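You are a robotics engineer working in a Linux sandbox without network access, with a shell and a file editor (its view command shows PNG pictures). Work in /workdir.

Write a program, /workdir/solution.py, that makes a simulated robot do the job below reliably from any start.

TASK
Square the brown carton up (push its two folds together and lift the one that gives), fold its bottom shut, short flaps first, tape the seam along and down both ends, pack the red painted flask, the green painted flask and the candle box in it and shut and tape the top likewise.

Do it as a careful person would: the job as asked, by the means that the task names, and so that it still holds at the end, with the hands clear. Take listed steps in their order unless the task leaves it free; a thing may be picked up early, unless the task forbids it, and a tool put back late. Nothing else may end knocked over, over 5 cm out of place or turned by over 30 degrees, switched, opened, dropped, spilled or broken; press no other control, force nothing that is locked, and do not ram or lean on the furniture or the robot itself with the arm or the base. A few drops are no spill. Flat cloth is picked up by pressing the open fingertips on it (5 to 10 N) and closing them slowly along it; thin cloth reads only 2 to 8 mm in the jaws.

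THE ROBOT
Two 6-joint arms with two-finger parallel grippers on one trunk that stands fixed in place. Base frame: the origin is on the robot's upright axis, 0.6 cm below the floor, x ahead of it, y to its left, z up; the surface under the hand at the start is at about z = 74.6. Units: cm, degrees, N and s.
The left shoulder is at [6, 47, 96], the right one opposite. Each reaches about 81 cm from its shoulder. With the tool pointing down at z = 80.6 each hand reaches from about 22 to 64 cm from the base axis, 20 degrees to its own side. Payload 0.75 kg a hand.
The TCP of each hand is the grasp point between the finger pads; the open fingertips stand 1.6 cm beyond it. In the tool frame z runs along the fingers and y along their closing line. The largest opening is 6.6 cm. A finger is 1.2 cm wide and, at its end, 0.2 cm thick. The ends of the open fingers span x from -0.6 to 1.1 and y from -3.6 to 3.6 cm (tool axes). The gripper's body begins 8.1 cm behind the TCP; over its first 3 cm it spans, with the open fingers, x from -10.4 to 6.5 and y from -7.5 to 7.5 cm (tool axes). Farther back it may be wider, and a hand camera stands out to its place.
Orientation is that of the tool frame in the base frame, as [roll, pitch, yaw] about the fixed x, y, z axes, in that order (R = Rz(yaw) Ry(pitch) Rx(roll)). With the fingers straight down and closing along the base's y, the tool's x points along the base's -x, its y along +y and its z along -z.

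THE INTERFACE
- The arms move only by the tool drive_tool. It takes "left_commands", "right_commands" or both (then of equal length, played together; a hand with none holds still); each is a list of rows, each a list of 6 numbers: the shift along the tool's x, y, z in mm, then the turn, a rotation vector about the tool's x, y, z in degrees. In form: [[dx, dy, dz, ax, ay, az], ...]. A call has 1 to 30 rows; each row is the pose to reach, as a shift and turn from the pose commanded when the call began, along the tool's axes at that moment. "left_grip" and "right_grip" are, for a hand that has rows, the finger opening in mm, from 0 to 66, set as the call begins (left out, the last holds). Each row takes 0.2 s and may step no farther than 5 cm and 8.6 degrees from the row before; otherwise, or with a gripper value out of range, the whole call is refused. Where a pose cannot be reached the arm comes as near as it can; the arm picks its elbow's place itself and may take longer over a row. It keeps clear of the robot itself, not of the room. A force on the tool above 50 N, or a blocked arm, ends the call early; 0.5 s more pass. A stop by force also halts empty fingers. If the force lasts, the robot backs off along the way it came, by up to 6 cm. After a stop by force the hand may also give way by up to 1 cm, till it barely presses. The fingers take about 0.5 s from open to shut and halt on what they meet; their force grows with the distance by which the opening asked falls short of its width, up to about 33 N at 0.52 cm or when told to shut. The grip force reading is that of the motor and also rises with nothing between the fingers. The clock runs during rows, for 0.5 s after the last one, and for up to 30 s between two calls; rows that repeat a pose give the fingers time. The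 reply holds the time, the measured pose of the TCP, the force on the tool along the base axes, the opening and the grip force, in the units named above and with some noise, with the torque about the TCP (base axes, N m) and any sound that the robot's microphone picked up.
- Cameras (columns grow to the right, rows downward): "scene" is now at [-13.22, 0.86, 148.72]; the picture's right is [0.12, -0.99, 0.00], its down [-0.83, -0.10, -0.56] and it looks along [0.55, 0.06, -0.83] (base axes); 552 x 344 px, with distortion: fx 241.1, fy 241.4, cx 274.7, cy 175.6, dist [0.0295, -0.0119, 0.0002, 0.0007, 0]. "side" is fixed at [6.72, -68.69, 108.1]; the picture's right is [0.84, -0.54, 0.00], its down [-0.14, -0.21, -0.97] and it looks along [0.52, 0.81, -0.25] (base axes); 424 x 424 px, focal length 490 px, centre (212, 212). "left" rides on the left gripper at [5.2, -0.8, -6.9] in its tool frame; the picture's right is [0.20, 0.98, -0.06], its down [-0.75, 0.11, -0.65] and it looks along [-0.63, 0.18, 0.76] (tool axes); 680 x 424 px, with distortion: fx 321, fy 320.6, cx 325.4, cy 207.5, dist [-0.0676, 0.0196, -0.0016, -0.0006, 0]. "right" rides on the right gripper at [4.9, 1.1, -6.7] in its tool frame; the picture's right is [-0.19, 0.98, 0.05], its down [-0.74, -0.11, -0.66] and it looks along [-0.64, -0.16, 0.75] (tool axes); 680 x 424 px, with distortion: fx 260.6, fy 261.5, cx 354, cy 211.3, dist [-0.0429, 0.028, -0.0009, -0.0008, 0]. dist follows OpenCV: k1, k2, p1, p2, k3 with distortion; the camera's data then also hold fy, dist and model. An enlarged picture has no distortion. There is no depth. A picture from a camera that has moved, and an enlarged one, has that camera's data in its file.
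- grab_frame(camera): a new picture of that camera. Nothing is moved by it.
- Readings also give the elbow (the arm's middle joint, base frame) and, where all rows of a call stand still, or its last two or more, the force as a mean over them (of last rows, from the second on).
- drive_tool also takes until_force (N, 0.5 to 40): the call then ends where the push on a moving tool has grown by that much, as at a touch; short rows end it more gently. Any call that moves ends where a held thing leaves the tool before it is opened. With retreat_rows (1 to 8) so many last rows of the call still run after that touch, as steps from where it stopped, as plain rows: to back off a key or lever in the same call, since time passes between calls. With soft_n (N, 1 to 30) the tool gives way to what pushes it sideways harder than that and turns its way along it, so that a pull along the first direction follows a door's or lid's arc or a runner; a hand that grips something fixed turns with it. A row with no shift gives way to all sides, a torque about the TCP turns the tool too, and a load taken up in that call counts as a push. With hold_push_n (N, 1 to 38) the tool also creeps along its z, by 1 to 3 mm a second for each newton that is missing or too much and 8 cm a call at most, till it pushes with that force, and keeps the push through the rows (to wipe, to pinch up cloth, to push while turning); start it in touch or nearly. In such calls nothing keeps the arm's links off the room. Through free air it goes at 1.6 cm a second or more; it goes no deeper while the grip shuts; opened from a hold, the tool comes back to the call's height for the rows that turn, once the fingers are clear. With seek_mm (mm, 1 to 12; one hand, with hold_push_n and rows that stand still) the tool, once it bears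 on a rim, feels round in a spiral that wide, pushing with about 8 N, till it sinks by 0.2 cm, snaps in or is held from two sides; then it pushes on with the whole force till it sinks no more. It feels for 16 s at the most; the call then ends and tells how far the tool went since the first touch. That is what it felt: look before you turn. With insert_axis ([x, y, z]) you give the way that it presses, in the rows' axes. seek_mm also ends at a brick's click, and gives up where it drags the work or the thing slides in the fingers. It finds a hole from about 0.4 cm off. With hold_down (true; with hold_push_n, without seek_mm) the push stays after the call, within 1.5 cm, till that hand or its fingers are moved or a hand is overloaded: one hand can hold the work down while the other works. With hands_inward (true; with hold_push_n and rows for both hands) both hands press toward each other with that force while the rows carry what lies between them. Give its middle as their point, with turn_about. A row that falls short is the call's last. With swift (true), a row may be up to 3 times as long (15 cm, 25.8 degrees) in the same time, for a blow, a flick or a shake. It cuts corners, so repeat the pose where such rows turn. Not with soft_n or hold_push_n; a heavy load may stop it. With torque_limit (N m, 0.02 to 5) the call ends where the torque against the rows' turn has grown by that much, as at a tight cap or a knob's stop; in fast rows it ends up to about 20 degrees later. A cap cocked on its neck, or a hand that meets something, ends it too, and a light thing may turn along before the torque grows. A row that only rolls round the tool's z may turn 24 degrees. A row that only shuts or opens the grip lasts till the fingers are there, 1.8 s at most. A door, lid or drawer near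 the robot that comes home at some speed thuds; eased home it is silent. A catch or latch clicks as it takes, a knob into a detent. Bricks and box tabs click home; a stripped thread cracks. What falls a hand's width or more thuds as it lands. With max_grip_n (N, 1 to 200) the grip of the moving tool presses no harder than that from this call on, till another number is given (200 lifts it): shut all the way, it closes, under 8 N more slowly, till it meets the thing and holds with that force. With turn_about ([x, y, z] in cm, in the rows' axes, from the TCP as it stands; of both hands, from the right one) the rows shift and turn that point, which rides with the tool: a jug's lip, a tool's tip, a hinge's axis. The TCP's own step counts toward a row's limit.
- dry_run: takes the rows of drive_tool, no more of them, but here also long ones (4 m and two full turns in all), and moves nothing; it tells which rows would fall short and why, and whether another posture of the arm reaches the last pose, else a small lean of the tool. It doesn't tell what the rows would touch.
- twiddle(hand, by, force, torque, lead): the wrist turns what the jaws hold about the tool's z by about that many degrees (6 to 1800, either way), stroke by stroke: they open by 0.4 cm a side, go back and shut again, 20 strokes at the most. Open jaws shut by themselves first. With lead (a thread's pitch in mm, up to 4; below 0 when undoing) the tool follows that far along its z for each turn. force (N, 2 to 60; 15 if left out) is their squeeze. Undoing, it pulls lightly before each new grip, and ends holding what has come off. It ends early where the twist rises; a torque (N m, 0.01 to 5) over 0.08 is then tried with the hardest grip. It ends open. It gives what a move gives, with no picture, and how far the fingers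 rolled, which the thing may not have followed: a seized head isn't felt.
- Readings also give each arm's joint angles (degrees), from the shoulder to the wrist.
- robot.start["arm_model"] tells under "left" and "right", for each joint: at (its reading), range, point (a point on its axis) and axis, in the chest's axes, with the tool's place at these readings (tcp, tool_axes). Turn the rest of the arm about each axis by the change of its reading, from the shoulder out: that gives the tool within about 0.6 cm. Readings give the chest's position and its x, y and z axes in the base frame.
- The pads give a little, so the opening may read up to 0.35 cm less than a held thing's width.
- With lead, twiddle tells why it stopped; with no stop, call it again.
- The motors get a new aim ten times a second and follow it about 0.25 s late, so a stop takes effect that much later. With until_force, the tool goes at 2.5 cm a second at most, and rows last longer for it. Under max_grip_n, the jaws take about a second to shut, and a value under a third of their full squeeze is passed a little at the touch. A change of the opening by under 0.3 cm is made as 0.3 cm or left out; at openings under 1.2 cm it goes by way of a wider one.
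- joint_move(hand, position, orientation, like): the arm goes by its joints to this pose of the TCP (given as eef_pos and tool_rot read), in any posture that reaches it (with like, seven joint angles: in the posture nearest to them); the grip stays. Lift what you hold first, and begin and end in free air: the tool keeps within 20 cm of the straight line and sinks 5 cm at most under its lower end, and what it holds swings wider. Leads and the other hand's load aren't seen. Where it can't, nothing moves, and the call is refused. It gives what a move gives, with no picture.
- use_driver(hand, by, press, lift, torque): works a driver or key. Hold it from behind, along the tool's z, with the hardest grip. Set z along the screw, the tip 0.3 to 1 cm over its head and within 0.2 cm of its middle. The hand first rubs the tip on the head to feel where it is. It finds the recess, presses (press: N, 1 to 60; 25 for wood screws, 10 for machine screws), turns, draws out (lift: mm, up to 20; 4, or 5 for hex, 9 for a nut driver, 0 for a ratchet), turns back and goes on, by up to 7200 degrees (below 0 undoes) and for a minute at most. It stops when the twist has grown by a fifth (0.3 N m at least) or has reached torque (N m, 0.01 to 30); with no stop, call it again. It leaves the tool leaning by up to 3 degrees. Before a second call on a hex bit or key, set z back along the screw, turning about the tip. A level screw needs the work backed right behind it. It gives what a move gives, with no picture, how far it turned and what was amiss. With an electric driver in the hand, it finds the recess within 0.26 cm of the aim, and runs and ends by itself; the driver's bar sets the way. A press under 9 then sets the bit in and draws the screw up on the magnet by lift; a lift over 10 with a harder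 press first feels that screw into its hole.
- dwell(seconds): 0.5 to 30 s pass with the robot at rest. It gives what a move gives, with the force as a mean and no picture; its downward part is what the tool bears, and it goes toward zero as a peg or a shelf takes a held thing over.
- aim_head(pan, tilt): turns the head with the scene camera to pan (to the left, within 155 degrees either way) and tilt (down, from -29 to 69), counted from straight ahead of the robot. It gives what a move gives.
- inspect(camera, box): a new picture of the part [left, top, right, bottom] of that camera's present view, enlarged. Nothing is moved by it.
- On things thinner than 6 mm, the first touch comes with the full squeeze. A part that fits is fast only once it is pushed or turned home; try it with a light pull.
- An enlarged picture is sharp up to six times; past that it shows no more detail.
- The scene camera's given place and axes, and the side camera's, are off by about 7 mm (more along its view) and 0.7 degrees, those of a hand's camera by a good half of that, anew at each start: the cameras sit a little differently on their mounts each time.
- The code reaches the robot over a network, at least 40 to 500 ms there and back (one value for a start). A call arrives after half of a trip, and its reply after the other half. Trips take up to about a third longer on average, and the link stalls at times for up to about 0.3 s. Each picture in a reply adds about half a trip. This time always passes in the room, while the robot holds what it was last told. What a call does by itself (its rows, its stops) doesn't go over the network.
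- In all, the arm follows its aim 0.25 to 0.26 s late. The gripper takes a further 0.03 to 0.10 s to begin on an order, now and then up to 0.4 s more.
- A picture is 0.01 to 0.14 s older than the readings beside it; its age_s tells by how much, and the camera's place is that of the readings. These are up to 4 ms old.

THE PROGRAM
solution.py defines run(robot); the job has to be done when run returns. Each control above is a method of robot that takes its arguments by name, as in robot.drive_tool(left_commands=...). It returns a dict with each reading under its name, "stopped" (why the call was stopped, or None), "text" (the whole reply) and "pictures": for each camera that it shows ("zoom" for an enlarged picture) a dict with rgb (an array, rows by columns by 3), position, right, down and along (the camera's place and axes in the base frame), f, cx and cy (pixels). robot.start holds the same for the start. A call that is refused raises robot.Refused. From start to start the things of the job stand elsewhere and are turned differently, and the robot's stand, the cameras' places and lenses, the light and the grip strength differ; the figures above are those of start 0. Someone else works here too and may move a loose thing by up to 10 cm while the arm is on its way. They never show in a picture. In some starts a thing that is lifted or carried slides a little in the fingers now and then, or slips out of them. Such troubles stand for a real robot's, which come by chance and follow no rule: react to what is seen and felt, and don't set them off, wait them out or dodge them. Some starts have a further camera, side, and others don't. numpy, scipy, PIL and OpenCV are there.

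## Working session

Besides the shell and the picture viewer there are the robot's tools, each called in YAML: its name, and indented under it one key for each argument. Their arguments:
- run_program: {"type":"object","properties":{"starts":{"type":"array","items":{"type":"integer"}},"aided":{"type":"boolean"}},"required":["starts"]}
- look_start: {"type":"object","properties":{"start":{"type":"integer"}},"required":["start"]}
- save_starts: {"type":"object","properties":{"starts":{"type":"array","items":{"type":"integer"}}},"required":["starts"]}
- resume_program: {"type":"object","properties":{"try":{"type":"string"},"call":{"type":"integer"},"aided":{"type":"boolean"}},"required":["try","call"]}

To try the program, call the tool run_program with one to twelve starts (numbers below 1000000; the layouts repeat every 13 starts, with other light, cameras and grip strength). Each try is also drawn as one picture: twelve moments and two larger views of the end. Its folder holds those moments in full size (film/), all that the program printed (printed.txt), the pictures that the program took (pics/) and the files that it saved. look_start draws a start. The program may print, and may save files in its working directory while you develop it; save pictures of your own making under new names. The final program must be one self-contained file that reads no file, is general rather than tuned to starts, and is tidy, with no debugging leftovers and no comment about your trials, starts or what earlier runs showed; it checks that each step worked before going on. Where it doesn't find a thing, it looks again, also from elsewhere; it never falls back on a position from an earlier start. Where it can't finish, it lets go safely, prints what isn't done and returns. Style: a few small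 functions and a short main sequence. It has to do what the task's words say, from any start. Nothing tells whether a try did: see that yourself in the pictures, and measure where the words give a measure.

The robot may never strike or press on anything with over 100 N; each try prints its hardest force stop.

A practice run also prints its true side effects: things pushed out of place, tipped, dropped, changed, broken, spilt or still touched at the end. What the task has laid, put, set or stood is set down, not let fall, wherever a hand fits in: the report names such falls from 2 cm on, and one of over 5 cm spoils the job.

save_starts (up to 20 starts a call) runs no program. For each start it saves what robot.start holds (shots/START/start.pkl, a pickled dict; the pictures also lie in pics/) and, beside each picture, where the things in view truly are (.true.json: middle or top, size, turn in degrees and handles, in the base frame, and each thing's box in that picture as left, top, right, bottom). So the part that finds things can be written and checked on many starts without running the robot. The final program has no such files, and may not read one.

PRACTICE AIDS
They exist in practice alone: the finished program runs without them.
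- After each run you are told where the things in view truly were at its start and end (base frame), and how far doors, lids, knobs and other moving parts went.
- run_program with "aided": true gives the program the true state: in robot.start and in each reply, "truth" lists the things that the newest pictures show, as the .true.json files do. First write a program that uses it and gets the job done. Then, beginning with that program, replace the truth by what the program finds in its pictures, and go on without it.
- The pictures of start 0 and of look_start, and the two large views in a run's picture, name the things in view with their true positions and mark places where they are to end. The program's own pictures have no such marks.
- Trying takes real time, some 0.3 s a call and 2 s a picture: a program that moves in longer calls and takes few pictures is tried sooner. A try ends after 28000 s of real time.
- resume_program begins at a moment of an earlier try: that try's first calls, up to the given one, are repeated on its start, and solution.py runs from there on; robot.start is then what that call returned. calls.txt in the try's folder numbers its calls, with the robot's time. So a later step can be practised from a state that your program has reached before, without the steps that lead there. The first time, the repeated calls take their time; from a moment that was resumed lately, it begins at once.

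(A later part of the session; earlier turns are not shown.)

```bash
cd /workdir && cat src/a_base.py
```

```text
import re
from contextlib import suppress
from functools import partial
from itertools import cycle

import cv2
import numpy as np
from scipy.ndimage import gaussian_filter1d, map_coordinates
from scipy.optimize import least_squares
from scipy.spatial.transform import Rotation

# ---------------------------------------------------------------- geometry (cm, degrees, N)

X, Y, Z = np.eye(3)
NONE = np.zeros(3)
DOWN = np.diag([-1., 1, -1])
TIP = 1.6  # fingertips beyond the TCP
HAND = [(0, 3.6, TIP), (0, -3.6, TIP), (0, 7.5, -8), (0, -7.5, -8), (6.5, 0, -7), (-12, 0, -8)]  # its outmost points
inv, norm = np.linalg.inv, np.linalg.norm


class Failed(Exception):
    """A step could not be done."""


def cosd(a):
    return np.cos(np.radians(a))


def sind(a):
    return np.sin(np.radians(a))


def wrap(a, period=360):
    return (a + period / 2) % period - period / 2


def heading(v):
    return np.degrees(np.arctan2(v[1], v[0]))


def rot(axis, a):
    return cv2.Rodrigues(np.radians(a) / norm(axis) * np.asarray(axis, float))[0]


def rotvec(R):
    return Rotation.from_matrix(R).as_rotvec(degrees=True)


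def turned(v):
    return cv2.Rodrigues(np.radians(np.asarray(v, float)))[0]


def pose(p=NONE, R=np.eye(3)):
    T = np.eye(4)
    T[:3, :3], T[:3, 3] = R, p
    return T


def place(T, points):
    return np.asarray(points, float) @ T[:3, :3].T + T[:3, 3]


def shift(T, d):
    return pose(d) @ T


def blend(A, B, k):
    return pose(A[:3, 3] + k * (B - A)[:3, 3], A[:3, :3] @ turned(k * rotvec(A[:3, :3].T @ B[:3, :3])))


def nudge(v):
    return pose(v[:3], turned(v[3:6]))


def is_near(A, B, cm, degrees):
    change = inv(A) @ B
    return np.hypot(norm(change[:3, 3]) / cm, norm(rotvec(change[:3, :3])) / degrees) < 1


def tips(frame, p, toward, tilt, roll=0):
    """TCP pose with the fingertips at p of a frame, pointing toward a heading, tilted from straight down."""
    return frame @ pose(p, rot(Z, toward) @ rot(Y, -tilt) @ DOWN @ rot(Z, roll)) @ pose(-TIP * Z)


# ---------------------------------------------------------------- the arms

SIDE = {"left": 1, "right": -1}
SHOULDER = {hand: np.array([6, 47 * s, 96.]) for hand, s in SIDE.items()}
UPPER, FORE, PALM, KINK = 30.58, 30., 20., 11.25
LOW = np.array([-175, -104, 22, -175, -105, -175.])
HIGH = np.array([175, 70, 178, 175, 126, 175.])
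PLAY = np.array([.12, .84, .52, .27, .27, .25])  # how far friction leaves each joint behind
SAG = np.array([0, .6, .45, .65, .4, 0])  # droop for 30 cm of lever
STIFF = np.array([130, 400, 400, 120, 120, 15.])  # N cm a degree


def chain(hand, q):
    """TCP pose for six joint angles, and a point and the axis of each joint."""
    s, S = SIDE[hand], SHOULDER[hand]
    A = rot(Z, -s * q[0])
    E = S + UPPER * (A @ rot(Y, q[1] + KINK))[:, 2]
    C = A @ rot(Y, q[1] + q[2])
    W = E + FORE * C[:, 2]
    D = C @ rot(Z, -s * q[3])
    G = D @ rot(Y, q[4]) @ rot(Z, -s * q[5])
    axes = [-s * Z, A[:, 1], A[:, 1], -s * C[:, 2], D[:, 1], -s * G[:, 2]]
    return pose(W + PALM * G[:, 2], G), np.array([S, S, E, W, W, W]), np.array(axes)


def forward(hand, q):
    return chain(hand, q)[0]


def inverse(hand, T, flip=False):
    """Joint angles for a TCP pose; flip takes the posture with the wrist bent the other way."""
    s = SIDE[hand]
    w = T[:3, 3] - PALM * T[:3, 2] - SHOULDER[hand]
    d = min(norm(w), UPPER + FORE - .01)
    rise = np.degrees(np.arctan2(norm(w[:2]), w[2]) - np.arccos((UPPER**2 + d * d - FORE**2) / (2 * UPPER * d)))
    bend = 180 - np.degrees(np.arccos((UPPER**2 + FORE**2 - d * d) / (2 * UPPER * FORE)))
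    M = (rot(Z, heading(w)) @ rot(Y, rise + bend)).T @ T[:3, :3]
    a, b, c = heading(M[:, 2]), np.degrees(np.arccos(np.clip(M[2, 2], -1, 1))), heading([-M[2, 0], M[2, 1]])
    if flip:
        a, b, c = wrap(a + 180), -b, wrap(c + 180)
    return np.array([-s * heading(w), rise - KINK, bend + KINK, -s * a, b, -s * c])


def reach(hand, q, aim, point=NONE, least=LOW[1:3]):
    """Joint angles that bring a point of the tool to an aim while the wrist joints stay as in q."""
    q = q.copy()
    for _ in range(8):
        T, points, axes = chain(hand, q)
        J = np.radians(np.cross(axes[:3], place(T, point) - points[:3])).T
        q[:3] += np.linalg.solve(J.T @ J + 1e-3 * np.eye(3), J.T @ (aim - place(T, point)))
        q[1:3] = np.maximum(q[1:3], least)
    return q


def leeway(hand, way, flip):
    """Degrees by which a row of poses keeps off the joint limits."""
    Q = np.array([inverse(hand, T, flip) for T in way])
    if len(Q) > 1 and abs(np.diff(Q, axis=0)).max() > 150:
        return -99.
    return min((Q - LOW).min(), (HIGH - Q).min())


def best_leeway(hand, way):
    """Leeway in the better posture, also from the straight wrist."""
    return min(max(leeway(hand, way, False), leeway(hand, way, True)), *(inverse(hand, T)[4] - 5 for T in way))


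class Arm:
    """What is known of one arm and what it was last told."""

    def __init__(self, hand):
        self.hand = hand
        self.zero = np.zeros(6)  # true minus read joint angles
        self.play = np.zeros(6)  # side of its friction band that each joint is on
        self.force = NONE  # push on the work
        self.goal = self.sent = None
        self.carry()

    def carry(self, home=None, load=0., middle=NONE, point=TIP * Z):
        """Note what is held: the TCP pose that sets it back, its weight, its middle and its working point."""
        self.home, self.load, self.middle, self.point = home, load, middle, point

    def command(self, q):
        """Pose to ask for so that the soft joints end up at q while they bear their loads."""
        q = q - self.zero
        T, points, axes = chain(self.hand, q)

        def torque(at, force):
            return (np.cross(at - points, force) * axes).sum(1)

        mass = np.array([(T[:3, 3] + points[3]) / 2] * 3 + [T[:3, 3]] * 3)
        loads = torque(place(T, self.point), self.force) + torque(place(T, self.middle), self.load * Z)
        q = q + SAG * torque(mass, Z) / 30 + loads / STIFF + self.play * PLAY
        return forward(self.hand, q.clip(LOW + 1, HIGH - 1))


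class Arms:
    """Moves the hands through true poses, making up for joint offsets, friction and give."""

    def __init__(self, robot):
        self.robot, self.heard = robot, []
        self.arm = {hand: Arm(hand) for hand in SIDE}
        self.now = robot.dwell(seconds=.5)
        for hand in SIDE:
            self.restart(hand)
            self.anchor(hand)

    def read(self, hand):
        return np.delete(self.now[hand + "_joint angles"], 2)

    def at(self, hand):
        return forward(hand, self.read(hand) + self.arm[hand].zero)

    def goal(self, hand):
        return forward(hand, self.arm[hand].goal)

    def miss(self, hand):
        """From where the working point of the tool should be to where it is."""
        return place(self.at(hand) - self.goal(hand), self.arm[hand].point)

    def expect(self, trouble, *hands):
        """Hands that press on the work stay near their aim as long as the work is where it should be."""
        if any(norm(self.miss(hand)) > 1.5 for hand in hands):
            raise Failed(trouble)

    def opening(self, hand):
        return self.now[hand + "_grip_width"]

    def restart(self, hand):
        """Go on from where the hand has stopped."""
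        arm = self.arm[hand]
        arm.force, arm.play = NONE, np.zeros(6)
        arm.goal, arm.sent = self.read(hand) + arm.zero, forward(hand, self.read(hand))

    def anchor(self, hand):
        """Give the present goal as an absolute pose, so that later rows count from a known one."""
        arm = self.arm[hand]
        T = arm.command(arm.goal)
        angles = Rotation.from_matrix(T[:3, :3]).as_euler("xyz", degrees=True)
        self.now = self.robot.joint_move(hand=hand, position=T[:3, 3].tolist(), orientation=angles.tolist(),
                                         like=np.insert(arm.goal - arm.zero, 2, 0).tolist())
        arm.sent = T

    def drive(self, rows, **options):
        """Play rows of (joint angles, push) for one hand or both."""
        count = max(map(len, rows.values()))
        if any(((q < LOW - 7) | (q > HIGH + 7)).any() for way in rows.values() for q, _ in way):
            raise Failed("the place is out of reach")
        for first in range(0, count, 30):
            for hand, way in rows.items():
                arm, commands = self.arm[hand], []
                back = inv(arm.sent)
                for i in range(first, min(first + 30, count)):
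                    q, arm.force = way[min(i, len(way) - 1)]
                    arm.play = np.clip(arm.play + np.clip((q - arm.goal) / .1, -1.4, 1.4), -1, 1)
                    arm.goal, arm.sent = q, arm.command(q)
                    step = back @ arm.sent
                    commands.append([*map(float, 10 * step[:3, 3]), *map(float, rotvec(step[:3, :3]))])
                options[hand + "_commands"] = commands
            self.now = self.robot.drive_tool(**options)
            self.heard += re.findall(r"\w+", " ".join(re.findall(r"^heard:(.*)", self.now["text"], re.M)))
            if self.now["stopped"] or "out of reach" in self.now["text"]:
                raise Failed(self.now["stopped"] or "the place is out of reach")

    def move(self, left=None, right=None, step=2., turn=5., push=None, hold=0, **options):
        """Go in straight lines through one pose or a list; push gives a hand's force, for all or for each."""
        ways = {h: np.reshape(w, (-1, 4, 4)) for h, w in (("left", left), ("right", right)) if w is not None}
        forces = {h: np.reshape((push or {}).get(h, NONE), (-1, 3)) for h in ways}
        last = {h: (self.goal(h), self.arm[h].force) for h in ways}
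        rows = {h: [] for h in ways}
        for i in range(max(map(len, ways.values()))):
            aims = {h: (ways[h][:i + 1][-1], forces[h][:i + 1][-1]) for h in ways}
            count = 1
            for h, (T, force) in aims.items():
                change = inv(last[h][0]) @ T
                length = norm(change[:3, 3]) + norm(force - last[h][1]) / 4
                count = max(count, int(np.ceil(max(length / step, norm(rotvec(change[:3, :3])) / turn))))
            for h, (T, force) in aims.items():
                for k in np.linspace(0, 1, count + 1)[1:]:
                    q = inverse(h, blend(last[h][0], T, k), self.arm[h].goal[4] < 0)
                    rows[h].append((q, last[h][1] + k * (force - last[h][1])))
            last = aims
        self.drive({h: way + way[-1:] * hold for h, way in rows.items()}, **options)

    def sweep(self, hand, T, flip, point, step):
        """Rows that take a point of the tool straight to its place in T while the wrist joints turn evenly."""
        start, end = self.arm[hand].goal, inverse(hand, T, flip)
        a, b = place(self.goal(hand), point), place(T, point)
        count = int(max(norm(b - a) / step, abs(end - start).max() / (3 * step))) + 1
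        least = np.min([[-20, LOW[2] + 6], start[1:3], end[1:3]], axis=0)
        while count < 200:
            way = [reach(hand, start + k * (end - start), a + k * (b - a), point, least)
                   for k in np.linspace(0, 1, count + 1)]
            turns = [forward(hand, q)[:3, :3] for q in way]
            if max(norm(rotvec(A.T @ B)) for A, B in zip(turns, turns[1:])) < 6.5:
                return [(q, NONE) for q in way[1:]]
            count += count // 4 + 1
        raise Failed("the place is out of reach")

    def fly(self, left=None, right=None, step=3., point=NONE, flip=None, **options):
        """Go through free air to the first of some poses, in the posture that suits them all."""
        rows = {}
        for hand, way in (("left", left), ("right", right)):
            if way is not None:
                way = np.reshape(way, (-1, 4, 4))
                better = leeway(hand, way, False) < min(15, leeway(hand, way, True) - 1)
                rows[hand] = self.sweep(hand, way[0], better if flip is None else flip, point, step)
        self.drive(rows, **options)
        for hand in rows:
            if (abs(self.read(hand) + self.arm[hand].zero - self.arm[hand].goal) > [2, 4, 6, 20, 20, 20]).any():
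                self.anchor(hand)

    def hover(self, hand, T, height=0., **options):
        """Go to where the hand gets to T by sinking, which works with a straight wrist too."""
        flip = abs(inverse(hand, T)[3]) > 90
        q = reach(hand, inverse(hand, T, flip), T[:3, 3] + height * Z)
        self.fly(**{hand: forward(hand, q)}, flip=flip, **options)

    def rise(self, hand, height, step=.7):
        """Go straight up or down with the wrist joints still."""
        way = self.goal(hand)[:3, 3] + np.linspace(NONE, height * Z, int(abs(height) / step) + 2)[1:]
        self.drive({hand: [(reach(hand, self.arm[hand].goal, p), NONE) for p in way]})

    def grip(self, hand, mm):
        self.drive({hand: [(self.arm[hand].goal, self.arm[hand].force)] * 4}, **{hand + "_grip": min(mm, 66)})

    def put_back(self, hand):
        """Set what the hand carries down where it came from."""
        arm = self.arm[hand]
        self.hover(hand, pose([41, 41 * SIDE[hand], 109], arm.home[:3, :3]), step=2.)
        self.hover(hand, arm.home, 4, step=2.)
        self.rise(hand, -4, .6)
        arm.carry()
        self.rise(hand, 0)
        self.grip(hand, 10 * self.opening(hand) + 28)
        self.rise(hand, 10, 2.)

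    def ease_off(self, hand):
        """Stop pushing and let go of anything that isn't carried."""
        if self.opening(hand) < 1:
            self.arm[hand].carry()
        self.restart(hand)
        self.anchor(hand)
        if not self.arm[hand].load and self.opening(hand) > .12:
            self.grip(hand, 10 * self.opening(hand) + 20)

    def back_off(self, hand):
        """Draw the hand back and up, as far as it reaches well."""
        T = self.goal(hand)
        way = [shift(T, d * (Z - T[:3, 2]) / norm(Z - T[:3, 2])) for d in range(2, 16, 2)]
        self.move(**{hand: [T] + [T for T in way if inverse(hand, T)[2] > 50]}, step=1.)

    def park(self, *hands, **options):
        """Take the hands out of the head camera's view of the work."""
        self.fly(**{h: pose([32, 40 * SIDE[h], 108], DOWN) for h in hands}, **options)
```

```bash
cd /workdir && cat src/b_vision.py
```

```text
# ---------------------------------------------------------------- seeing

HALF = np.array([10.18, 7.68])  # the middle planes of the carton's walls
BOARD, FLAP, WALL = .36, 7.6, 9.1
ON_FLAPS, ON_BOTTOM = WALL + FLAP, WALL + BOARD / 2  # height of the upper creases over the table


def camera_pose(picture):
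    return pose(picture["position"], np.c_[picture["right"], picture["down"], picture["along"]])


class View:
    """A picture, freed of distortion and colour cast, with the pose of its camera."""

    def __init__(self, picture, T):
        f, rgb = picture["f"], picture["rgb"]
        self.pose = T
        self.K = np.array([[f, 0, picture["cx"] - .5], [0, picture.get("fy") or f, picture["cy"] - .5], [0, 0, 1]])
        if picture.get("dist") is not None:
            rgb = cv2.undistort(rgb, self.K, np.array(picture["dist"], float))
        rgb = cv2.GaussianBlur(rgb.astype(np.float32), (0, 0), .8)
        self.rgb = rgb / np.median(rgb[rgb[..., 2] >= np.percentile(rgb[..., 2], 85)], axis=0)

    def project(self, points):
        p = place(inv(self.pose), points) @ self.K.T
        return p[..., :2] / np.maximum(p[..., 2:], 1)


def sample(image, at):
    return map_coordinates(image, [at[..., 1], at[..., 0]], order=1, cval=np.nan)


def ramp(value, low, high):
    return np.clip((value - low) / (high - low), 0, 1)


def brown(view):
    """How much each pixel looks like card; nan where the dark robot hides the scene."""
    r, _, b = view.rgb.transpose(2, 0, 1)
    warm = (r - b) / (r + b + .08)
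    robot = cv2.morphologyEx(np.uint8((r < .42) & (warm < .12)), cv2.MORPH_OPEN, np.ones((7, 7)))
    return np.where(cv2.dilate(robot, np.ones((7, 7))), np.nan, ramp(warm, .06, .2))


def block(x, y, z):
    return np.array(np.meshgrid(x, y, z), float).reshape(3, -1).T


def outline(view, parts, gap=5):
    """Points on the outline of some convex parts, as weights of their corners, and their outward normals."""
    uv = view.project(np.vstack(parts))
    ends = np.cumsum([0] + [len(part) for part in parts])
    hulls = [a + cv2.convexHull(np.float32(uv[a:b]), returnPoints=False).ravel() for a, b in zip(ends, ends[1:])]
    first, second = np.concatenate(hulls), np.concatenate([np.roll(hull, -1) for hull in hulls])
    length = norm(uv[second] - uv[first], axis=1) + 1e-6
    normals = (uv[second] - uv[first]) @ [[0, -1], [1, 0]] / length[:, None]
    way = np.r_[0, np.cumsum(length.clip(0, 100 * gap))]
    k, side = np.modf(np.interp(np.arange(gap / 2, way[-1], gap), way, np.arange(len(way))))
    side, corners = side.astype(int), np.eye(len(uv))
    weights = corners[first[side]] * (1 - k[:, None]) + corners[second[side]] * k[:, None]
    free = np.ones(len(side), bool)
    for out in .2, 4:
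        beyond = (weights @ uv + out * normals[side]) @ normals.T - (uv[first] * normals).sum(1)
        free &= np.maximum.reduceat(beyond, np.cumsum([0] + [len(h) for h in hulls[:-1]]), axis=1).min(1) > 0
    return weights[free], normals[side][free]


def search(shots, shapes, guess, within, turns, step):
    """Pose on the table, near a guess, at which the shapes' outlines best divide their colours from the rest."""
    steps = np.arange(-within, within + .01, step)
    shifts, best = block(steps, steps, [0]), (-np.inf, guess)
    for a in turns:
        T, score = pose(guess[:3, 3], rot(Z, a) @ guess[:3, :3]), 1
        for (view, colour), parts in zip(shots, shapes):
            weights, normals = outline(view, [place(T, part) for part in parts], 8)
            uv = view.project(weights @ place(T, np.vstack(parts)) + shifts[:, None])
            margin = .8 * step * view.K[0, 0] / norm(guess[:3, 3] - view.pose[:3, 3]) * normals
            contrast = np.nan_to_num(sample(colour, uv - margin) - sample(colour, uv + margin))
            score = score * np.maximum(contrast.mean(1), .01)
        if score.max() > best[0]:
            best = score.max(), shift(T, shifts[score.argmax()])
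    return best[1]


def edges(view, colour, parts, width):
    """Outline points with an edge of the colour within some pixels, those edges, and how many points are in view."""
    weights, normals = outline(view, parts)
    uv, steps = view.project(weights @ np.vstack(parts)), np.linspace(-width, width, 33)
    lines = sample(colour, uv[:, None] + steps[:, None] * normals[:, None])
    drop = np.nan_to_num(-gaussian_filter1d(lines, 2, order=1, mode="nearest", truncate=2.5))
    drop *= 40 / width * np.hypot(width / 8, 1.2)
    peak = drop * (abs(np.arange(33) - drop.argmax(1)[:, None]) < 8)
    peak = np.maximum(peak - .7 * drop.max(1, keepdims=True), 0) + 1e-9
    found, shown = drop.max(1) > .2, max(np.isfinite(lines.sum(1)).sum(), .3 * len(lines), 1)
    return weights[found], normals[found], (uv + (peak @ steps / peak.sum(1))[:, None] * normals)[found], shown


def refine(shots, model, x, scatter, widths, middle=None):
    """Parameters that lay a model's outlines on the edges in (view, colour) shots, and how well each then fits."""
    middle = x if middle is None else middle
    for width in widths:
        pairs = [(view, *edges(view, colour, parts, width)) for (view, colour), parts in zip(shots, model(x))]

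        def misses(x):
            return [((view.project(weights @ np.vstack(parts)) - uv) * normals).sum(1)
                    for (view, weights, normals, uv, _), parts in zip(pairs, model(x))]

        for _ in range(3):
            trust = 1 / np.hypot(width / 4, np.concatenate(misses(x))) / 3
            x = least_squares(lambda x: np.r_[trust * np.concatenate(misses(x)), (x - middle) / scatter], x,
                              method="lm", max_nfev=len(x) + 2).x
    return x, np.array([(abs(miss) < 1.5).sum() / pair[-1] for miss, pair in zip(misses(x), pairs)])


def carton(shear=90, top=(0, 0, 0, 0), bottom=(0, 0, 0, 0)):
    """The panels of the carton about its middle: x runs along the long walls and y toward the top flaps."""
    up, parts = 7.5 * np.array([cosd(shear), 0, sind(shear)]), []
    for i, (middle, turn) in enumerate(((-up, 0), (10 * X, shear), (up, 180), (-10 * X, 180 + shear))):
        half, height = (7.5, 4.2) if i % 2 else (10, WALL / 2)
        wall, board = pose(middle, rot(Y, -turn)) @ pose(-BOARD / 2 * Z), [-BOARD / 2, BOARD / 2]
        parts.append(place(wall, block([-half, half], [-height, height], board)))
        for end, angle in (1, top[i]), (-1, bottom[i]):
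            flap = block([.3 - half, half - .3], [0, end * FLAP], board)
            parts.append(place(wall @ pose(end * height * Y, rot(X, end * angle)), flap))
    return np.array(parts)


def card(view):
    """Lit and shaded card alike against the pale table; finer than brown, but less choosy."""
    return 0 * brown(view) + view.rgb @ [2, 0, -3]


def red(view):
    return ramp(view.rgb @ [1, -2, 1] / (view.rgb[..., 0] + .1), .15, .55)


def green(view):
    return ramp(view.rgb @ [-1, 1, 0] / (view.rgb[..., 1] + .1), -.05, .25)


def yellow(view):
    return ramp(view.rgb @ [0, 1, -1] / (view.rgb[..., 1] + .1), .3, .55)


def tan(view):
    return 1.5 * (np.log(view.rgb[..., 1] + .1) + brown(view))


def white(view):
    return 2.5 * view.rgb[..., 0].clip(.7, 1.2)


def pale(view):
    return np.float32(view.rgb[..., 2] > np.maximum(.7, .75 * view.rgb[..., 0]))


def ring(x, y, z, square=1.):
    """Corners of an oval across the x axis."""
    c = np.c_[cosd(np.arange(0, 360, 15)), sind(np.arange(0, 360, 15))]
    return np.c_[np.full(24, x), np.sign(c) * abs(c)**square * [y, z]]


def gun_shape():
    hub = ring(2.4, 3.72, 3.72)[:, ::-1] + [3.7, 1, 0]
    handle = np.vstack([ring(x, 1.05, 1.62, .3) for x in (-15, -2.35)]) + [0, -1.75, 0]
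    return [(red, [hub]), (red, [handle])]


def flask_shape(paint, size=0.):
    body = np.vstack([ring(-1.1, 2.6, 1.45, .7), ring(2.2, 2.6, 1.45, .7), ring(3.2, 2.3, 1.3, .8), ring(4.1, 1, .9)])
    neck = np.vstack([ring(3.5, .85, .85), ring(5, .85, .85)])
    k = [1 + size, 1 + size, 1]
    return [(paint, [k * body, k * neck]), (tan, [k * block([-6.1, -1.2], [-2.85, 2.85], [1.2])])]


def candles_shape(size=0.):
    k = [1 + size, 1 + size, 1]
    return [(colour, [k * block([-4.5, 4.5], [-2.25, y], [1.6])]) for colour, y in ((yellow, -1.27), (white, 2.25))]


def locate(view, shape, guess, within, turn, sizes=(), scatter=(), step=.6):
    """Pose and sizes of a thing on the table and how well it fits; shape(*sizes) gives its (colour, parts)."""
    colours, parts = zip(*shape(*sizes))
    shots = [(view, colour(view)) for colour in colours]
    found = search(shots, parts, guess, within, range(-turn, turn + 1, 6), step)

    def at(x):
        return pose(found[:3, 3] + [x[0], x[1], 0], rot(Z, x[2]) @ found[:3, :3])

    def model(x):
        return [[place(at(x), part) for part in parts] for _, parts in shape(*x[3:])]

    x, share = refine(shots, model, np.r_[NONE, sizes], np.r_[2, 2, 8, scatter], (20 * step, 12 * step, 5, 3))
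    return at(x), x[3:], share.min()


def merit(view, shape, T, sizes, share):
    """How good a fit is, by its edges and by the area of its colour that it takes in."""
    (colour, parts), mask = shape(*sizes)[0], np.zeros(view.rgb.shape[:2], np.uint8)
    for part in parts:
        cv2.fillConvexPoly(mask, cv2.convexHull(np.int32(view.project(place(T, part)))), 1)
    return share * np.nansum(2 * colour(view)[mask > 0] - 1)**3


class Eyes:
    """The cameras, with what has been learnt about their mounts."""

    def __init__(self, arms):
        self.arms, self.robot = arms, arms.robot
        self.error = {camera: np.zeros(6) for camera in ("scene", *SIDE)}
        self.robot.aim_head(pan=0, tilt=52)
        self.wide = self.robot.grab_frame(camera="scene")["pictures"]["scene"]

    def scene(self, centre, radius):
        """Enlarged picture from the head of what lies around a point."""
        wide = View(self.wide, camera_pose(self.wide))
        size = np.array(wide.rgb.shape[1::-1])
        half = radius * wide.K[0, 0] / norm(centre - wide.pose[:3, 3]) * size / size[1]
        box = np.clip(wide.project(centre) + [-half, half], 0, size)
        picture = self.robot.inspect(camera="scene", box=[int(v) for v in box.ravel()])["pictures"]["zoom"]
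        return View(picture, wide.pose @ nudge(self.error["scene"]) @ inv(wide.pose) @ camera_pose(picture))

    def hand(self, hand):
        picture = self.robot.grab_frame(camera=hand)["pictures"][hand]
        mount = inv(forward(hand, self.arms.read(hand))) @ camera_pose(picture)
        return View(picture, self.arms.at(hand) @ mount @ nudge(self.error[hand]))

    def find(self, name, shape, guess, radius, turn=180, options=((),), scatter=()):
        """Pose and sizes of a thing round about a guess, seen from the head or else from a hand."""
        hand = "left" if guess[1, 3] > 10 else "right"
        within, step = max(15, 30 - radius), np.clip(radius / 16, .6, 1)
        for camera in "scene", "scene", hand:
            if camera == hand:
                self.arms.fly(**{hand: view_poses(hand, guess[:3, 3] + 4 * Z, 1, 14)})
            view = self.hand(hand) if camera == hand else self.scene(guess[:3, 3], radius + 10)
            T, sizes, share = max((locate(view, shape, guess, within, turn, sizes, scatter, step) for sizes in options),
                                  key=lambda fit: merit(view, shape, *fit))
            if camera == hand:
                self.arms.park(hand)
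            else:
                view = self.scene(place(T, np.vstack(shape(*sizes)[0][1])).mean(0), radius)
                T, sizes, share = locate(view, shape, T, 0, 0, sizes, scatter, step)
            seen(name, view, shape, T, sizes, share)
            if share > .35:
                return T, sizes
        raise Failed(f"the {name} is not to be seen")

    def find_askew(self, name, shape, guess, size):
        """Pose of a thing that may have fallen and lean on something, seen by the left hand from several sides."""
        T = locate(self.scene(guess[:3, 3], 18), partial(shape, size), guess, 22, 180)[0]
        views, shape = [], shape(size)
        for where in view_poses("left", T[:3, 3], 4, ON_FLAPS + 1):
            self.arms.fly(left=where, left_grip=66)
            views.append(self.hand("left"))
        self.arms.park("left")
        shots = [(view, colour(view)) for view in views for colour, _ in shape]
        scatter = np.array([2, 2, 1, 15, 15, 15])

        def model(x):
            return [[place(T @ nudge(x), part) for part in parts] for _, parts in shape] * len(views)

        x, share = max((refine(shots, model, np.r_[z * Z, lean, 0], scatter, (20, 12, 8, 5, 3), 0 * scatter)
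                        for *lean, z in block([-14, 0, 14], [-14, 0, 14], [0, 1])), key=lambda fit: fit[1].sum())
        seen_all(name, views, shape, T, x, share, size)
        if share.mean() < .35:
            raise Failed(f"the {name} is not to be seen")
        return T @ nudge(x)

    def confirm(self, name, shape, T, radius):
        """Look whether a thing has been moved while the arm was on its way."""
        found, _, share = locate(self.scene(T[:3, 3], radius + 10), shape, T, 12, 180, step=np.clip(radius / 16, .6, 1))
        log('# confirm', fm((found - T)[:2, 3]), f'{share:.2f}')
        if share > .3 and not is_near(T, found, 1.5, 12):
            raise Failed(f"the {name} has been moved")

    def held(self, shape, hand, guess):
        """Pose in the tool frame of a pinched thing, which may have slid or swivelled between the pads."""
        view = self.scene((hand @ guess)[:3, 3], 20)

        def model(x):
            return [[place(hand @ nudge(x) @ guess, part) for part in parts] for _, parts in shape]

        x, share = refine([(view, colour(view)) for colour, _ in shape], model, np.zeros(6),
                          np.array([.8, .1, .8, .5, 8, .5]), (40, 24, 14, 8, 4, 3))
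        seen('gun ' + fm(x) + ' ' + fm(share, 2), view, lambda: shape, hand @ nudge(x) @ guess, (), share.max())
        return nudge(x) @ guess if share.max() > .3 else guess

    def calibrate(self, flat):
        """Learn the joint offsets and the cameras' errors from all-round pictures of the flat carton."""
        looks = [("scene", None, self.scene(flat[:3, 3], 18))]
        for hand in SIDE:
            for T in view_poses(hand, flat[:3, 3], 10):
                self.arms.fly(**{hand: T}, step=4.)
                looks.append((hand, self.arms.read(hand), self.hand(hand)))
            self.arms.park(hand)
        parts, head = carton(2), camera_pose(self.wide)
        of_arm = [.8, .4, .4, 2.5, 2.5, 2.5, .35, .35, .5, .35, .35, .35]
        scatter = np.r_[3, 3, 3, .01, .01, 5, [.7] * 6, of_arm, of_arm]

        def model(x):
            moved, scene, *hands = x.reshape(6, 6)
            for camera, q, view in looks:
                zero, mount = hands[:2] if camera == "left" else hands[2:]
                if camera == "scene":
                    true = head @ nudge(scene) @ inv(head) @ view.pose
                else:
                    true = forward(camera, q + zero) @ inv(forward(camera, q)) @ view.pose @ nudge(mount)
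                yield place(view.pose @ inv(true) @ flat @ nudge(moved), parts)

        x = 0 * scatter
        for colour, widths in (brown, (64, 40, 24, 14, 8)), (card, (5, 3)):
            x, share = refine([(view, colour(view)) for *_, view in looks], model, x, scatter, widths, 0 * scatter)
        print('# cal', fm(np.sort(share)[:5]), 'dq', fm(x[12:18]), fm(x[24:30]))
        if np.sort(share)[3] < .5 or share[0] < .5:
            raise Failed("the pictures of the flat carton do not agree")
        moved, self.error["scene"], left, self.error["left"], right, self.error["right"] = x.reshape(6, 6)
        for hand, zero in zip(SIDE, (left, right)):
            arm = self.arms.arm[hand]
            arm.zero, arm.goal = zero, arm.goal + zero
        return flat @ nudge(moved)


def view_poses(hand, centre, count, height=0.):
    """Some widely differing TCP poses from which a hand's camera sees a point, all of the hand a height above it."""
    own, poses = heading(SHOULDER[hand] - centre), []
    for side, zenith, roll in block(range(-60, 61, 20), [5, 20, 35, 50], range(-150, 151, 30)):
        R = rot(Z, own + side + 180) @ rot(Y, -zenith) @ DOWN @ rot(Z, roll)
        T = pose(centre - 34 * R[:, 2], R @ rot(Y, 28)) @ pose([-5, 0, 7])
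        q = inverse(hand, T)
        clear = T[2, 3] > centre[2] + 16 and T[0, 3] < centre[0] + 10 and min((place(T, HAND) - centre) @ Z) > height
        if clear and leeway(hand, [T], False) > 16 and 50 < q[2] < 155 and q[4] > 21:
            poses.append((q, T))
    chosen = [min(poses, key=lambda p: norm(p[0][[3, 5]]))]
    while len(chosen) < count:
        chosen.append(max(poses, key=lambda p: min(norm((p[0] - q) * [2, 2, 2, 1, 1.5, .7]) for q, _ in chosen)))
    return [T for _, T in sorted(chosen, key=lambda p: p[0][5])]
```

```bash
cd /workdir && cat src/c_square.py src/c_steps.py
```

```text
# ---------------------------------------------------------------- squaring up

FLAT = .62  # the middle of the flat carton over the table


def lying(shear):
    """Middle of the carton in the frame that it had when flat, once it is opened by shear."""
    return pose([7.5 * (cosd(shear) - 1), 0, 7.5 * (sind(shear) - sind(2))])


def lying_shape(shear, up=0.):
    return [(brown, place(lying(shear), carton(shear)) + up * Z)]


def roomy_place(eyes, flat):
    """A pose near by for the flat carton, square to the robot and with room for the fingers at both folds."""
    view = eyes.scene(flat[:3, 3], 30)
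    busy = np.float32(np.nan_to_num(brown(view)) + green(view) > .5)
    cv2.fillConvexPoly(busy, cv2.convexHull(np.int32(view.project(place(flat, 1.03 * np.vstack(carton(2)))))), 0)
    needs = np.vstack([block(np.linspace(-a, a, 50), np.linspace(-b, b, 12), [0]) for a, b in ((18, 12.5), (23.5, 5))])
    wish = np.array([np.clip(flat[0, 3] - 2, 40, 42), -12, flat[2, 3]])

    def at(change):
        return pose(wish + change * [1, 1, 0], rot(Z, change[2] - 90))

    def cost(change):
        return np.nansum(sample(busy, view.project(place(at(change), needs)))) + norm(change / [2, 3, 8])**2

    return at(min(block(range(-1, 7), range(-8, 9), range(-15, 16, 5)), key=cost))


def slide_flat(arms, flat, goal):
    """Drag the flat carton over the table under the fingertips of both hands."""
    def hands(frame, up=0.):
        return tips(frame, [-13, -5, .25 + up], 40, 13), tips(frame, [12, -5, .4 + up], 120, 13)

    press = {"left": -5 * Z, "right": -4 * Z}
    arms.fly(*zip(hands(flat, 8), hands(goal)), left_grip=50, right_grip=50)
    arms.move(*hands(flat, 1))
    arms.move(*hands(flat), push=press, step=.5)
    arms.move(*zip(*(hands(blend(flat, goal, k)) for k in (.25, .5, .75, 1))), push=press, step=.7)
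    dbg('slid')
    arms.move(*zip(hands(goal), hands(goal, 2)), step=.7)
    arms.move(*hands(goal, 10))
    arms.park(*SIDE)


def at_folds(flat, first, hook, a, gap=(0, 0), up=(0, 0)):
    """Both hands' poses with the carton opened from first to a; a right fingertip reaches by hook below its fold."""
    advance = (flat[1, 3] + 19) * ramp(a, max(first, 68), 92)  # away from the tray, as the left hand leans lower
    frame = flat @ pose([advance - 18.2, 0, -FLAT])
    tilt, lean = np.interp(a, [45, 90], [25, 45]), 12 + 3.5 * hook
    r = 2.4 if first > 5 else 0  # up the wall, since fingertips in the crease get wedged as it nears square
    stop = [r * cosd(a) - BOARD * sind(a) - .6 * cosd(tilt) - gap[0], 0, .1 + r * sind(a) + up[0]]
    fold = np.array([20 + 15 * cosd(a) + gap[1], 0, BOARD + 15 * sind(a) + up[1]])
    fold -= [hook * min(cosd(a) / sind(a) - .2, .25), 0, hook] + 3.3 * rot(Y, lean)[:, 0]
    return tips(frame, stop, 0, tilt), tips(frame, fold, 180, lean, 90)


def squeeze(arms, hands, angles, force, down=0., step=.4):
    """Push the folds together through some angles; gives how far apart they then are."""
    u = np.cross(hands(90)[0][:3, 1], Z)
    arms.move(*zip(*map(hands, angles)), push={"left": force * u, "right": -force * u - np.outer(down, Z)}, step=step)
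    dbg(f'sq {angles[-1]:.0f} {force:.0f}')
    return norm(place(arms.at("left"), [-.6, 0, TIP]) - place(arms.at("right"), [0, -3.3, TIP]))


def reach_folds(arms, hands, a):
    """The left fingertips are set down as a stop, and the right hand pushes the carton up to them."""
    arms.fly(*zip(hands(a, (.5, 1.7), (10 + a / 8, 10)), hands(90)), left_grip=50, right_grip=66)
    arms.move(*hands(a, (0, 1.7), (2, 3)))
    arms.move(*zip(hands(a, (0, 1.7)), hands(a)), step=.5)


def crack_open(arms, flat, hook):
    """Push the folds of the flat carton together and lift the right one until the creases have given."""
    hands = partial(at_folds, flat, 2, hook)
    reach_folds(arms, hands, 2)
    squeeze(arms, hands, [2], 7)
    flat_length = squeeze(arms, hands, [11], 7)
    squeeze(arms, hands, [11], 17)
    rest = 28 if squeeze(arms, hands, [28], 8) < flat_length - .55 else 2
    if rest > 2:
        squeeze(arms, hands, [40, 55, 70], 6, step=.7)
        squeeze(arms, hands, [55, 40], 1, step=.8)
    squeeze(arms, hands, [rest], 0)
    arms.move(*zip(hands(rest, (1, 1.5), (.7, 0)), hands(rest, (1.5, 1.5), (12, 12))), step=1.)
    arms.park(*SIDE)


def push_square(arms, flat, shear):
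    """Push the opened carton on past square, by as much as the card springs back."""
    hands = partial(at_folds, flat, shear, 1.7)
    slant = Z + flat[:3, 0] / 5

    def right(angles, down, step):
        arms.move(right=[hands(a)[1] for a in angles], push={"right": -np.outer(down, slant)}, step=step)

    reach_folds(arms, hands, shear)
    squeeze(arms, hands, np.linspace(shear, 99, 8), 6, [0, 0, 0, 0, 1, 2, 3, 4], .7)
    for force in 8, 10, 12:
        if (arms.miss("right") - arms.miss("left")) @ flat[:3, 0] > .5:
            squeeze(arms, hands, [99], force, force / 2)
    squeeze(arms, hands, [99], 4, 13, .7)
    arms.move(*hands(101, (4, 0), (1, 0)), push={"right": -13 * slant}, step=.7)
    dbg('left off')
    arms.move(left=hands(100, (9, 0), (16, 0))[0])
    arms.park("left")
    right([107, 115, 125, 135], [13, 12, 9, 8], .6)
    dbg('135')
    arms.robot.dwell(seconds=5)
    right([125, 115, 105, 95, 90], [2, 1, 0, 0, 0], .7)
    arms.move(right=[hands(90, (0, 1), (0, z))[1] for z in (1, 6)], step=1.)
    arms.park("right")

# ---------------------------------------------------------------- folding, carrying and packing

HOLD_DOWN = 18


def flap_axes(side, a):
    """Directions along a flap that is folded in by a, and out of its outer face."""
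    return Z * cosd(a) - side * sind(a), side * cosd(a) + Z * sind(a)


def on_flap(side, a, r, off=BOARD / 2):
    """Point of the box frame r from a flap's crease and off its middle plane."""
    along, out = flap_axes(side, a)
    return np.r_[side[:2] * HALF, -.35 * abs(side[0])] + r * along + off * out


def fold_short_flaps(arms, box):
    """Both hands push the short flaps in; the right one's open fingers end up holding both."""
    def left(a, off=.6, up=0, r=6.2, aside=2):
        return tips(box, on_flap(X, a, r, off) + [0, aside, up], 180, 52)

    def right(a, off=BOARD / 2, up=0):
        p = on_flap(-X, a, 6.6, off) + [3.3, 2, up]
        return tips(box, p, -90, np.interp(p[2], [0, 7], [0, 14]))

    def forces(side, angles):
        return [-box[:3, :3] @ flap_axes(side, a)[1] * min(4, a / 5) for a in angles]

    arms.fly([left(0, 2.5, 7), left(95)], [right(0, 2.5, 4), right(90)], left_grip=0, right_grip=66)
    arms.move(left(0, 2.5), right(0, 2.5), step=1.)
    A = [0, 12, 25, 38, 50]
    arms.move([left(a) for a in A], [right(a) for a in A], step=.5, push={"left": forces(X, A), "right": forces(-X, A)})
    dbg('short 50')
    A = [65, 80, 100]
    arms.move(left=[left(a) for a in A], step=.7, push={"left": forces(X, A)})
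    arms.move(left=[left(70), left(40), left(40, r=5, aside=-1)], step=1.2)
    A = [60, 80, 95]
    arms.move(left=[left(a, r=5, aside=-1) for a in A], step=.7, push={"left": forces(X, A)})
    dbg('reseat')
    A = [65, 80, 90]
    arms.move(right=[right(a) for a in A], step=.7, push={"right": forces(-X, A)})
    dbg('short 90')
    arms.move(shift(left(95, up=3, r=5, aside=-1), 9 * box[:3, 0]), right(90), push={"right": -6 * Z}, step=1.2)


def brace(box, s, tilt, a=90, off=BOARD / 2):
    """Pose of the open left hand with one fingertip on the left flap and, once that is flat, one on its wall."""
    p = on_flap(-Y, a, 6.6 * cosd(tilt) - BOARD, off) + [s, -3.3 * cosd(tilt), -3.3 * sind(tilt)]
    return tips(box, p, 90, tilt, 90)


def straddle(box, s, up=0., a=90):
    """Pose of the open left hand with one fingertip on the left flap and, once that is flat, one on the right."""
    return tips(box, on_flap(-Y, a, HALF[1] - 3.3 + (90 - a) / 30) + [s, 3.3, up], 180, 12)


def pinch(box, a=0, s=3., slant=30):
    """Pose of the left hand holding the left flap, leaning toward the near end."""
    along, out = flap_axes(-Y, a)
    z = -X * sind(slant) - along * cosd(slant)
    return box @ pose(on_flap(-Y, a, 5.8, 0) + s * X, np.c_[np.cross(out, z), out, z])


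def take_flap(arms, hand, way, approach=None):
    """Pinch a flap at the first of some poses."""
    approach = approach or [way[0] @ pose(-8 * Z)]
    arms.fly(**{hand: approach + way, hand + "_grip": 45})
    arms.move(**{hand: approach + way[:1]}, step=1.)
    arms.grip(hand, 0)
    if not .12 < arms.opening(hand) < .8:
        raise Failed("the fingers missed the flap")


def leave_flap(arms, hand):
    arms.grip(hand, 30)
    arms.move(**{hand: arms.goal(hand) @ pose(-8 * Z)})


def drag_box(arms, box, goal):
    """Pull the open box over the table by its left flap."""
    take_flap(arms, "left", [pinch(box), pinch(goal)])
    arms.move(left=[pinch(blend(box, goal, k)) for k in (.25, .5, .75, 1)], step=.6, turn=2.)
    leave_flap(arms, "left")
    arms.park("left")


def crease_left_flap(arms, box):
    """Bend the left flap in by hand, since a fingertip that only pushes it slips off while it is stiff."""
    left = partial(pinch, box, s=6.5, slant=60)
    take_flap(arms, "left", [left(0), left(62)])
    A = [15, 30, 45, 62]
    push = [-4 * box[:3, :3] @ sum(flap_axes(-Y, a)) for a in A]
    arms.move(left=[left(a) for a in A], push={"left": push}, step=.7)
    dbg('long 1')
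    arms.move(left=left(36), step=.7)
    leave_flap(arms, "left")
    arms.rise("left", 4, 1.5)
    dbg('left flap')


def fold_long_flaps(arms, box, splay):
    """The left hand presses its flap down, the right hand the other; then the left one holds both."""
    def left(*angle):
        return brace(box, 7, 42, *angle)

    def right(a, away=0):
        return tips(box, on_flap(Y, a, 6.4 - abs(a) / 45, .6) + [2, away, 0], -80, 55)

    R = box[:3, :3]
    arms.fly(left=[shift(left(15, 2), R @ [9, 0, 2]), left(90)], left_grip=0)
    arms.move(left=[shift(left(15, 2), 7 * R[:, 0]), left(15, 2)], step=1.5, left_grip=66)
    A = [30, 45, 60, 75, 90]
    arms.move(left=[left(a) for a in A], push={"left": [(30 - a) / 8 * R @ flap_axes(-Y, a)[1] for a in A]}, step=.7)
    arms.move(left=left(90), push={"left": -12 * Z}, step=.7)
    dbg('long 1 flat')
    arms.expect("the first long flap is not down", *SIDE)
    if arms.arm["right"].force.any():
        arms.move(right=tips(box, [-3, 2, 10], -90, 20))
    outside = right(-splay, max(splay / 17, 0))
    arms.fly(right=[shift(outside, (4 + splay / 10) * Z), outside, right(90)], right_grip=0, point=TIP * Z)
    arms.move(right=[outside, right(-splay)])
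    A = np.linspace(-splay, 90, 15)
    push = np.array([-np.clip((a + splay / 2) / 7, 0, 6) * R @ flap_axes(Y, a)[1] for a in A])
    arms.move(left(90), [right(a) for a in A], step=.6, push={"left": -push * [1, 1, 0] - 12 * Z, "right": push})
    arms.move(right=right(90), push={"right": -10 * Z})
    dbg('both flat')
    arms.expect("the second long flap is not down", *SIDE)
    arms.move(left=[left(a) for a in (90, 70, 50, 30)] + [shift(left(30), 4 * Z)], step=1.)
    arms.fly(left=[straddle(box, 7, 3, 25), straddle(box, 7)], step=1.5, point=TIP * Z)
    A = [25, 45, 60, 75, 90]
    arms.move(left=[straddle(box, 7, 0, a) for a in A], push={"left": [(25 - a) / 10 * Z for a in A]}, step=.7)
    arms.move(left=straddle(box, 7), push={"left": -HOLD_DOWN * Z})
    dbg('straddle')
    arms.expect("the long flaps are not held", *SIDE)
    arms.move(right=shift(right(90), R @ [-4, 9, 7]), step=1.2)
    arms.park("right")


def hold_down(arms, T):
    arms.fly(left=[shift(T, 5 * Z), T], left_grip=66)
    arms.move(left=[T, T], push={"left": [NONE, -HOLD_DOWN * Z]}, step=.8)


def lift_left(arms, box):
    arms.move(left=[shift(arms.goal("left"), box[:3, :3] @ d) for d in (NONE, 2 * Z, [2, -2, 6])], step=1.2)
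    arms.park("left")


def spin(arms, box, goal):
    """Slide and turn the folded box on the table, held between a fingertip of each hand."""
    out = max((X, Y, -X, -Y), key=lambda v: [-.4, 1, 0] @ blend(box, goal, .5)[:3, :3] @ v)

    def hands(frame, gap=0., z=-3):
        left, right = place(frame, np.outer([1, -1], out * np.r_[HALF + .7 + gap, 0])) + z * Z
        return tips(pose(left), NONE, -70, np.interp(left[0], [38, 53], [27, 50])), tips(pose(right), NONE, 90, 35)

    way = [blend(box, goal, k) for k in np.linspace(0, 1, 10)]
    squeeze = np.array([7 * frame[:3, :3] @ out for frame in way])
    arms.fly(*zip(hands(box, 2, 5), hands(goal)), left_grip=0, right_grip=0)
    arms.move(*zip(hands(box, 1.5), hands(box)), step=1.)
    arms.move(*zip(*map(hands, way)), push={"left": -squeeze, "right": squeeze}, step=.6)
    dbg('spun')
    arms.move(*zip(hands(goal), hands(goal, 2), hands(goal, 2, 8)), step=.8)
    arms.park(*SIDE)


def roll_over(arms, start, end):
    """Take the box between the hands and turn it upside down about the left fingertip."""
    def hands(frame, a, gap=0, up=0):
        frame, wall = shift(frame, up * Z), HALF[1] + BOARD + gap
        return tips(frame, -wall * Y, 98, 75), tips(frame @ pose(R=rot(Y, -a)), [0, wall, 1.5], -90, 75 + a / 6, 208)

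    def carry(way, step, grip=.88):
        squeeze = grip * np.array([place(right, TIP * Z) - place(left, TIP * Z) for left, right in way])
        arms.move(*zip(*way), step=step, turn=4., push={"left": squeeze, "right": -squeeze})

    way = [hands(start, 0), *(hands(blend(start, end, a / 180), a, up=7) for a in range(0, 181, 10)), hands(end, 180)]
    arms.fly(*zip(hands(start, 0, 5, 17), *way), left_grip=0, right_grip=66)
    arms.move(*zip(hands(start, 0, 3, 6), hands(start, 0, 1.5)))
    arms.move(*way[0], step=.7)
    carry(way[:1], .5)
    carry(way[1:2], .8)
    dbg('lift')
    carry(way[2:-1], 1.)
    carry(way[-1:], .6)
    dbg('down')
    carry(way[-1:], .4, 0)
    arms.move(*hands(end, 180, 1.5), step=.7)
    arms.move(*zip(hands(end, 180, 3, 6), hands(end, 180, 6, 17)))
    arms.park(*SIDE)


def stand_up(arms, tube, spot):
    """Pinch the upper bottom flap of the lying tube and stand the tube at the spot, bottom up."""
    grip = pose([3, -8.3, HALF[1]], rot(Z, 20) @ np.c_[X, -Z, Y])
    crease = pose([0, -WALL / 2, HALF[1]])
    bent = tube @ crease @ pose(R=rot(X, -18)) @ inv(crease)  # a level hand would meet the robot's body
    end = spot @ pose((ON_FLAPS - WALL / 2) * Z, rot(X, -90))
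    yaw = wrap(heading(spot[:3, 0]) - heading(tube[:3, 0]))
    a, b = tube[:3, 3] + 8 * Z, end[:3, 3] + 3 * Z
    way = [bent] + [pose(a + k * (b - a), rot(Z, k * yaw) @ tube[:3, :3] @ rot(X, -90 * min(1, 1.5 * k)))
                    for k in np.linspace(0, 1, 13)] + [end]
    approach = [shift(tube @ grip @ pose(-back * Z, rot(X, -dip)), up * Z)
                for back, dip, up in ((8, 28, 10), (8, 28, 0), (3, 26, 0))]
    roll = max(pose(), pose(R=rot(Z, 180)), key=lambda roll: best_leeway("right", [T @ grip @ roll for T in way]))
    way = [T @ grip @ roll for T in way]
    take_flap(arms, "right", way, [T @ roll for T in approach])
    arms.move(right=way[1], step=1.)
    arms.move(right=way[2:-1])
    arms.move(right=shift(way[-1], .1 * Z), step=.6)
    dbg('stood')
    arms.grip("right", 25)
    arms.move(right=shift(way[-1], 8 * Z))
    arms.park("right")


def splay_flap(arms, box):
    """Bend the right flap outward, to make room for the hand that packs."""
    def right(a, off=-.6, up=0):
        return tips(box, on_flap(Y, a, 5.8, off) + [3, 0, up], -90, 0, 90)

    hold = pinch(box)
    take_flap(arms, "left", [hold])
    arms.fly(right=[right(0, -3, 5), right(-95)], right_grip=0)
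    arms.move(right=right(0, -3), step=1.)
    A = np.linspace(0, -100, 10)
    push = np.array([min(5, -a / 5) * box[:3, :3] @ flap_axes(Y, a)[1] for a in A])
    arms.move(hold, [right(a) for a in A], step=.6, push={"left": -push * [1, 1, 0] - 5 * Z, "right": push})
    dbg('splayed')
    arms.move(hold, [right(-70), right(-40), right(-40, up=6)], step=.8)
    leave_flap(arms, "left")
    arms.park(*SIDE)


def hold_item(item, down=0., roll=0):
    """TCP pose for an item; the hand may be rolled about a fingertip, which lifts the other one."""
    side = pose(3.3 * np.sign(roll) * Y + (1.6 - down) * Z)
    return item @ side @ pose(R=rot(X, -roll)) @ inv(side) @ tips(np.eye(4), [1.4, 0, 1.6 - down], 0, 10)


def handiest(box, ways):
    """The way for the left hand that keeps best off its joint limits and off the box."""
    def room(T):
        return (abs(place(inv(box) @ T, HAND))[:, :2] - HALF).max(1).min()

    return max(ways, key=lambda way: min(leeway("left", way, False), best_leeway("left", way), 20 + 2 * room(way[-1])))


def gap_beside(item, y, others):
    """How far the parts of other things keep from the stretch of an item's side where a finger goes."""
    hulls = [cv2.convexHull(np.float32(part[:, :2])) for part in others]
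    side = place(item, block(np.linspace(-2.5, 2.5, 11), [y], [0]))
    return min([9] + [-cv2.pointPolygonTest(hull, tuple(p[:2]), True) for hull in hulls for p in side])


def draw_aside(arms, box, flask, by):
    """Take a flask by its neck, where there is always room for the fingers, and draw it sideways."""
    stations = (0, 8), (0, -.6), (0, .6), (by, .6), (by, -.5), (by, 8)
    way = handiest(box, [[tips(flask, [5, y, z], a, 10) for y, z in stations] for a in (0, 180)])
    arms.hover("left", way[0], left_grip=42)
    arms.move(left=way[1], step=.8)
    arms.grip("left", 0)
    arms.move(left=way[2:-1], step=.4)
    log('# neck', arms.opening("left"), by);tray()
    arms.grip("left", 42)
    arms.move(left=way[-1])
    arms.park("left")


def way_to_item(box, item, width, gap, side):
    """One finger goes into the gap on a wide item's tighter side and nudges it, so that the other just clears it."""
    slack = 3.3 - width / 2
    first, last, roll = (np.clip(gap / 2 - .2, .3, .7) - slack, -.7 - slack, 18) if slack < .8 else (0, -.7, 0)
    stations = [(first, down, roll) for down in (-6, -1.5, .7)]
    stations += [((2 * first + last) / 3, 1.2, roll), (last, 1.2, roll), (last, 1.4, 0), (last, 2.2, 0)]
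    return handiest(box, [[hold_item(item @ pose(side * y * Y, rot(Z, a)), down, side * cosd(a) * roll)
                           for y, down, roll in stations] for a in (0, 180)])


def pick_item(arms, way, width):
    """A shallow grip brings both fingers inside the tray's rim; a second one reaches under the item's middle."""
    arms.hover("left", way[0], left_grip=66)
    arms.move(left=way[1])
    steps(arms, way[2:-1])
    if arms.miss("left")[2] > .6:
        raise Failed("a finger has landed on something")
    arms.grip("left", 0)
    log('# first grip', arms.opening("left"))
    alone = arms.opening("left") if arms.opening("left") > width - .8 else width - .4
    for k in 0, .5, 1:  # higher up, as long as the rim gets into the grip too
        hold = blend(way[-1], way[-2], k)
        arms.grip("left", 10 * arms.opening("left") + 3 if k else 10 * alone + 7)
        arms.move(left=hold, step=.3)
        arms.grip("left", 0)
        log('# grip', arms.opening("left"))
        if arms.opening("left") < alone + .35:
            break
    if abs(arms.opening("left") + .15 - width) > .8:
        raise Failed("the fingers missed it")
    arms.arm["left"].carry(hold, 2)
    arms.move(left=shift(hold, 5.2 * Z), step=.8)
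    dbg(f'lifted {arms.opening("left")} {inhand()}');tray()


def put_item(arms, box, s, z, roll):
    """Lower the held item crosswise into the box, rolled so that the hand keeps off the end flaps."""
    def at(s, z, roll, aside=0.):
        height = z + 1.6 * cosd(roll) + 2.3 * sind(roll) - ON_BOTTOM + 2 * BOARD
        return hold_item(box @ pose([s, aside, height], rot(Y, roll) @ rot(Z, 90)), 2.2)

    way = [at(-3.5, 20.5, 46, 1.2), at(-3, 9.5, 30, 1.2), at(-3, 8, 28), at(s, 4.3, roll), at(s, z, roll)]
    arms.fly(left=[shift(at(-3.5, 20.5, 0), [-2, 28, 0])] + way, step=2.)
    arms.move(left=[shift(at(-3.5, 20.5, 22), [0, 14, 0]), way[0]])
    dbg(f'above {inhand()}')
    arms.move(left=way[1:3], step=1., turn=3.)
    dbg('half in')
    arms.move(left=way[3:], step=.7, turn=3.)
    dbg('down')
    arms.arm["left"].carry()
    arms.grip("left", 10 * arms.opening("left") + 9)
    arms.move(left=way[-1] @ pose(-3.2 * Z), step=.7)
    arms.move(left=way[2::-1])
    dbg('out')
    arms.park("left")


def is_inside(arms, eyes, box, colour):
    """Whether a thing of this colour is seen in the open box."""
    arms.fly(right=tips(box, [-3, 10, 11], -90, 0), right_grip=66)
    view = eyes.hand("right")
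    seen('inside', view, partial(box_shape, 90), box, SPLAYED, 0)
    items_in(box)
    arms.park("right")
    floor = place(box, block(range(-9, 10), range(-7, 7), [4 - ON_BOTTOM]))
    log('# area', *[np.sum(sample(c(view), view.project(floor)) > .5) for c in (red, green, pale)])
    return np.sum(sample(colour(view), view.project(floor)) > .5) > 8
```

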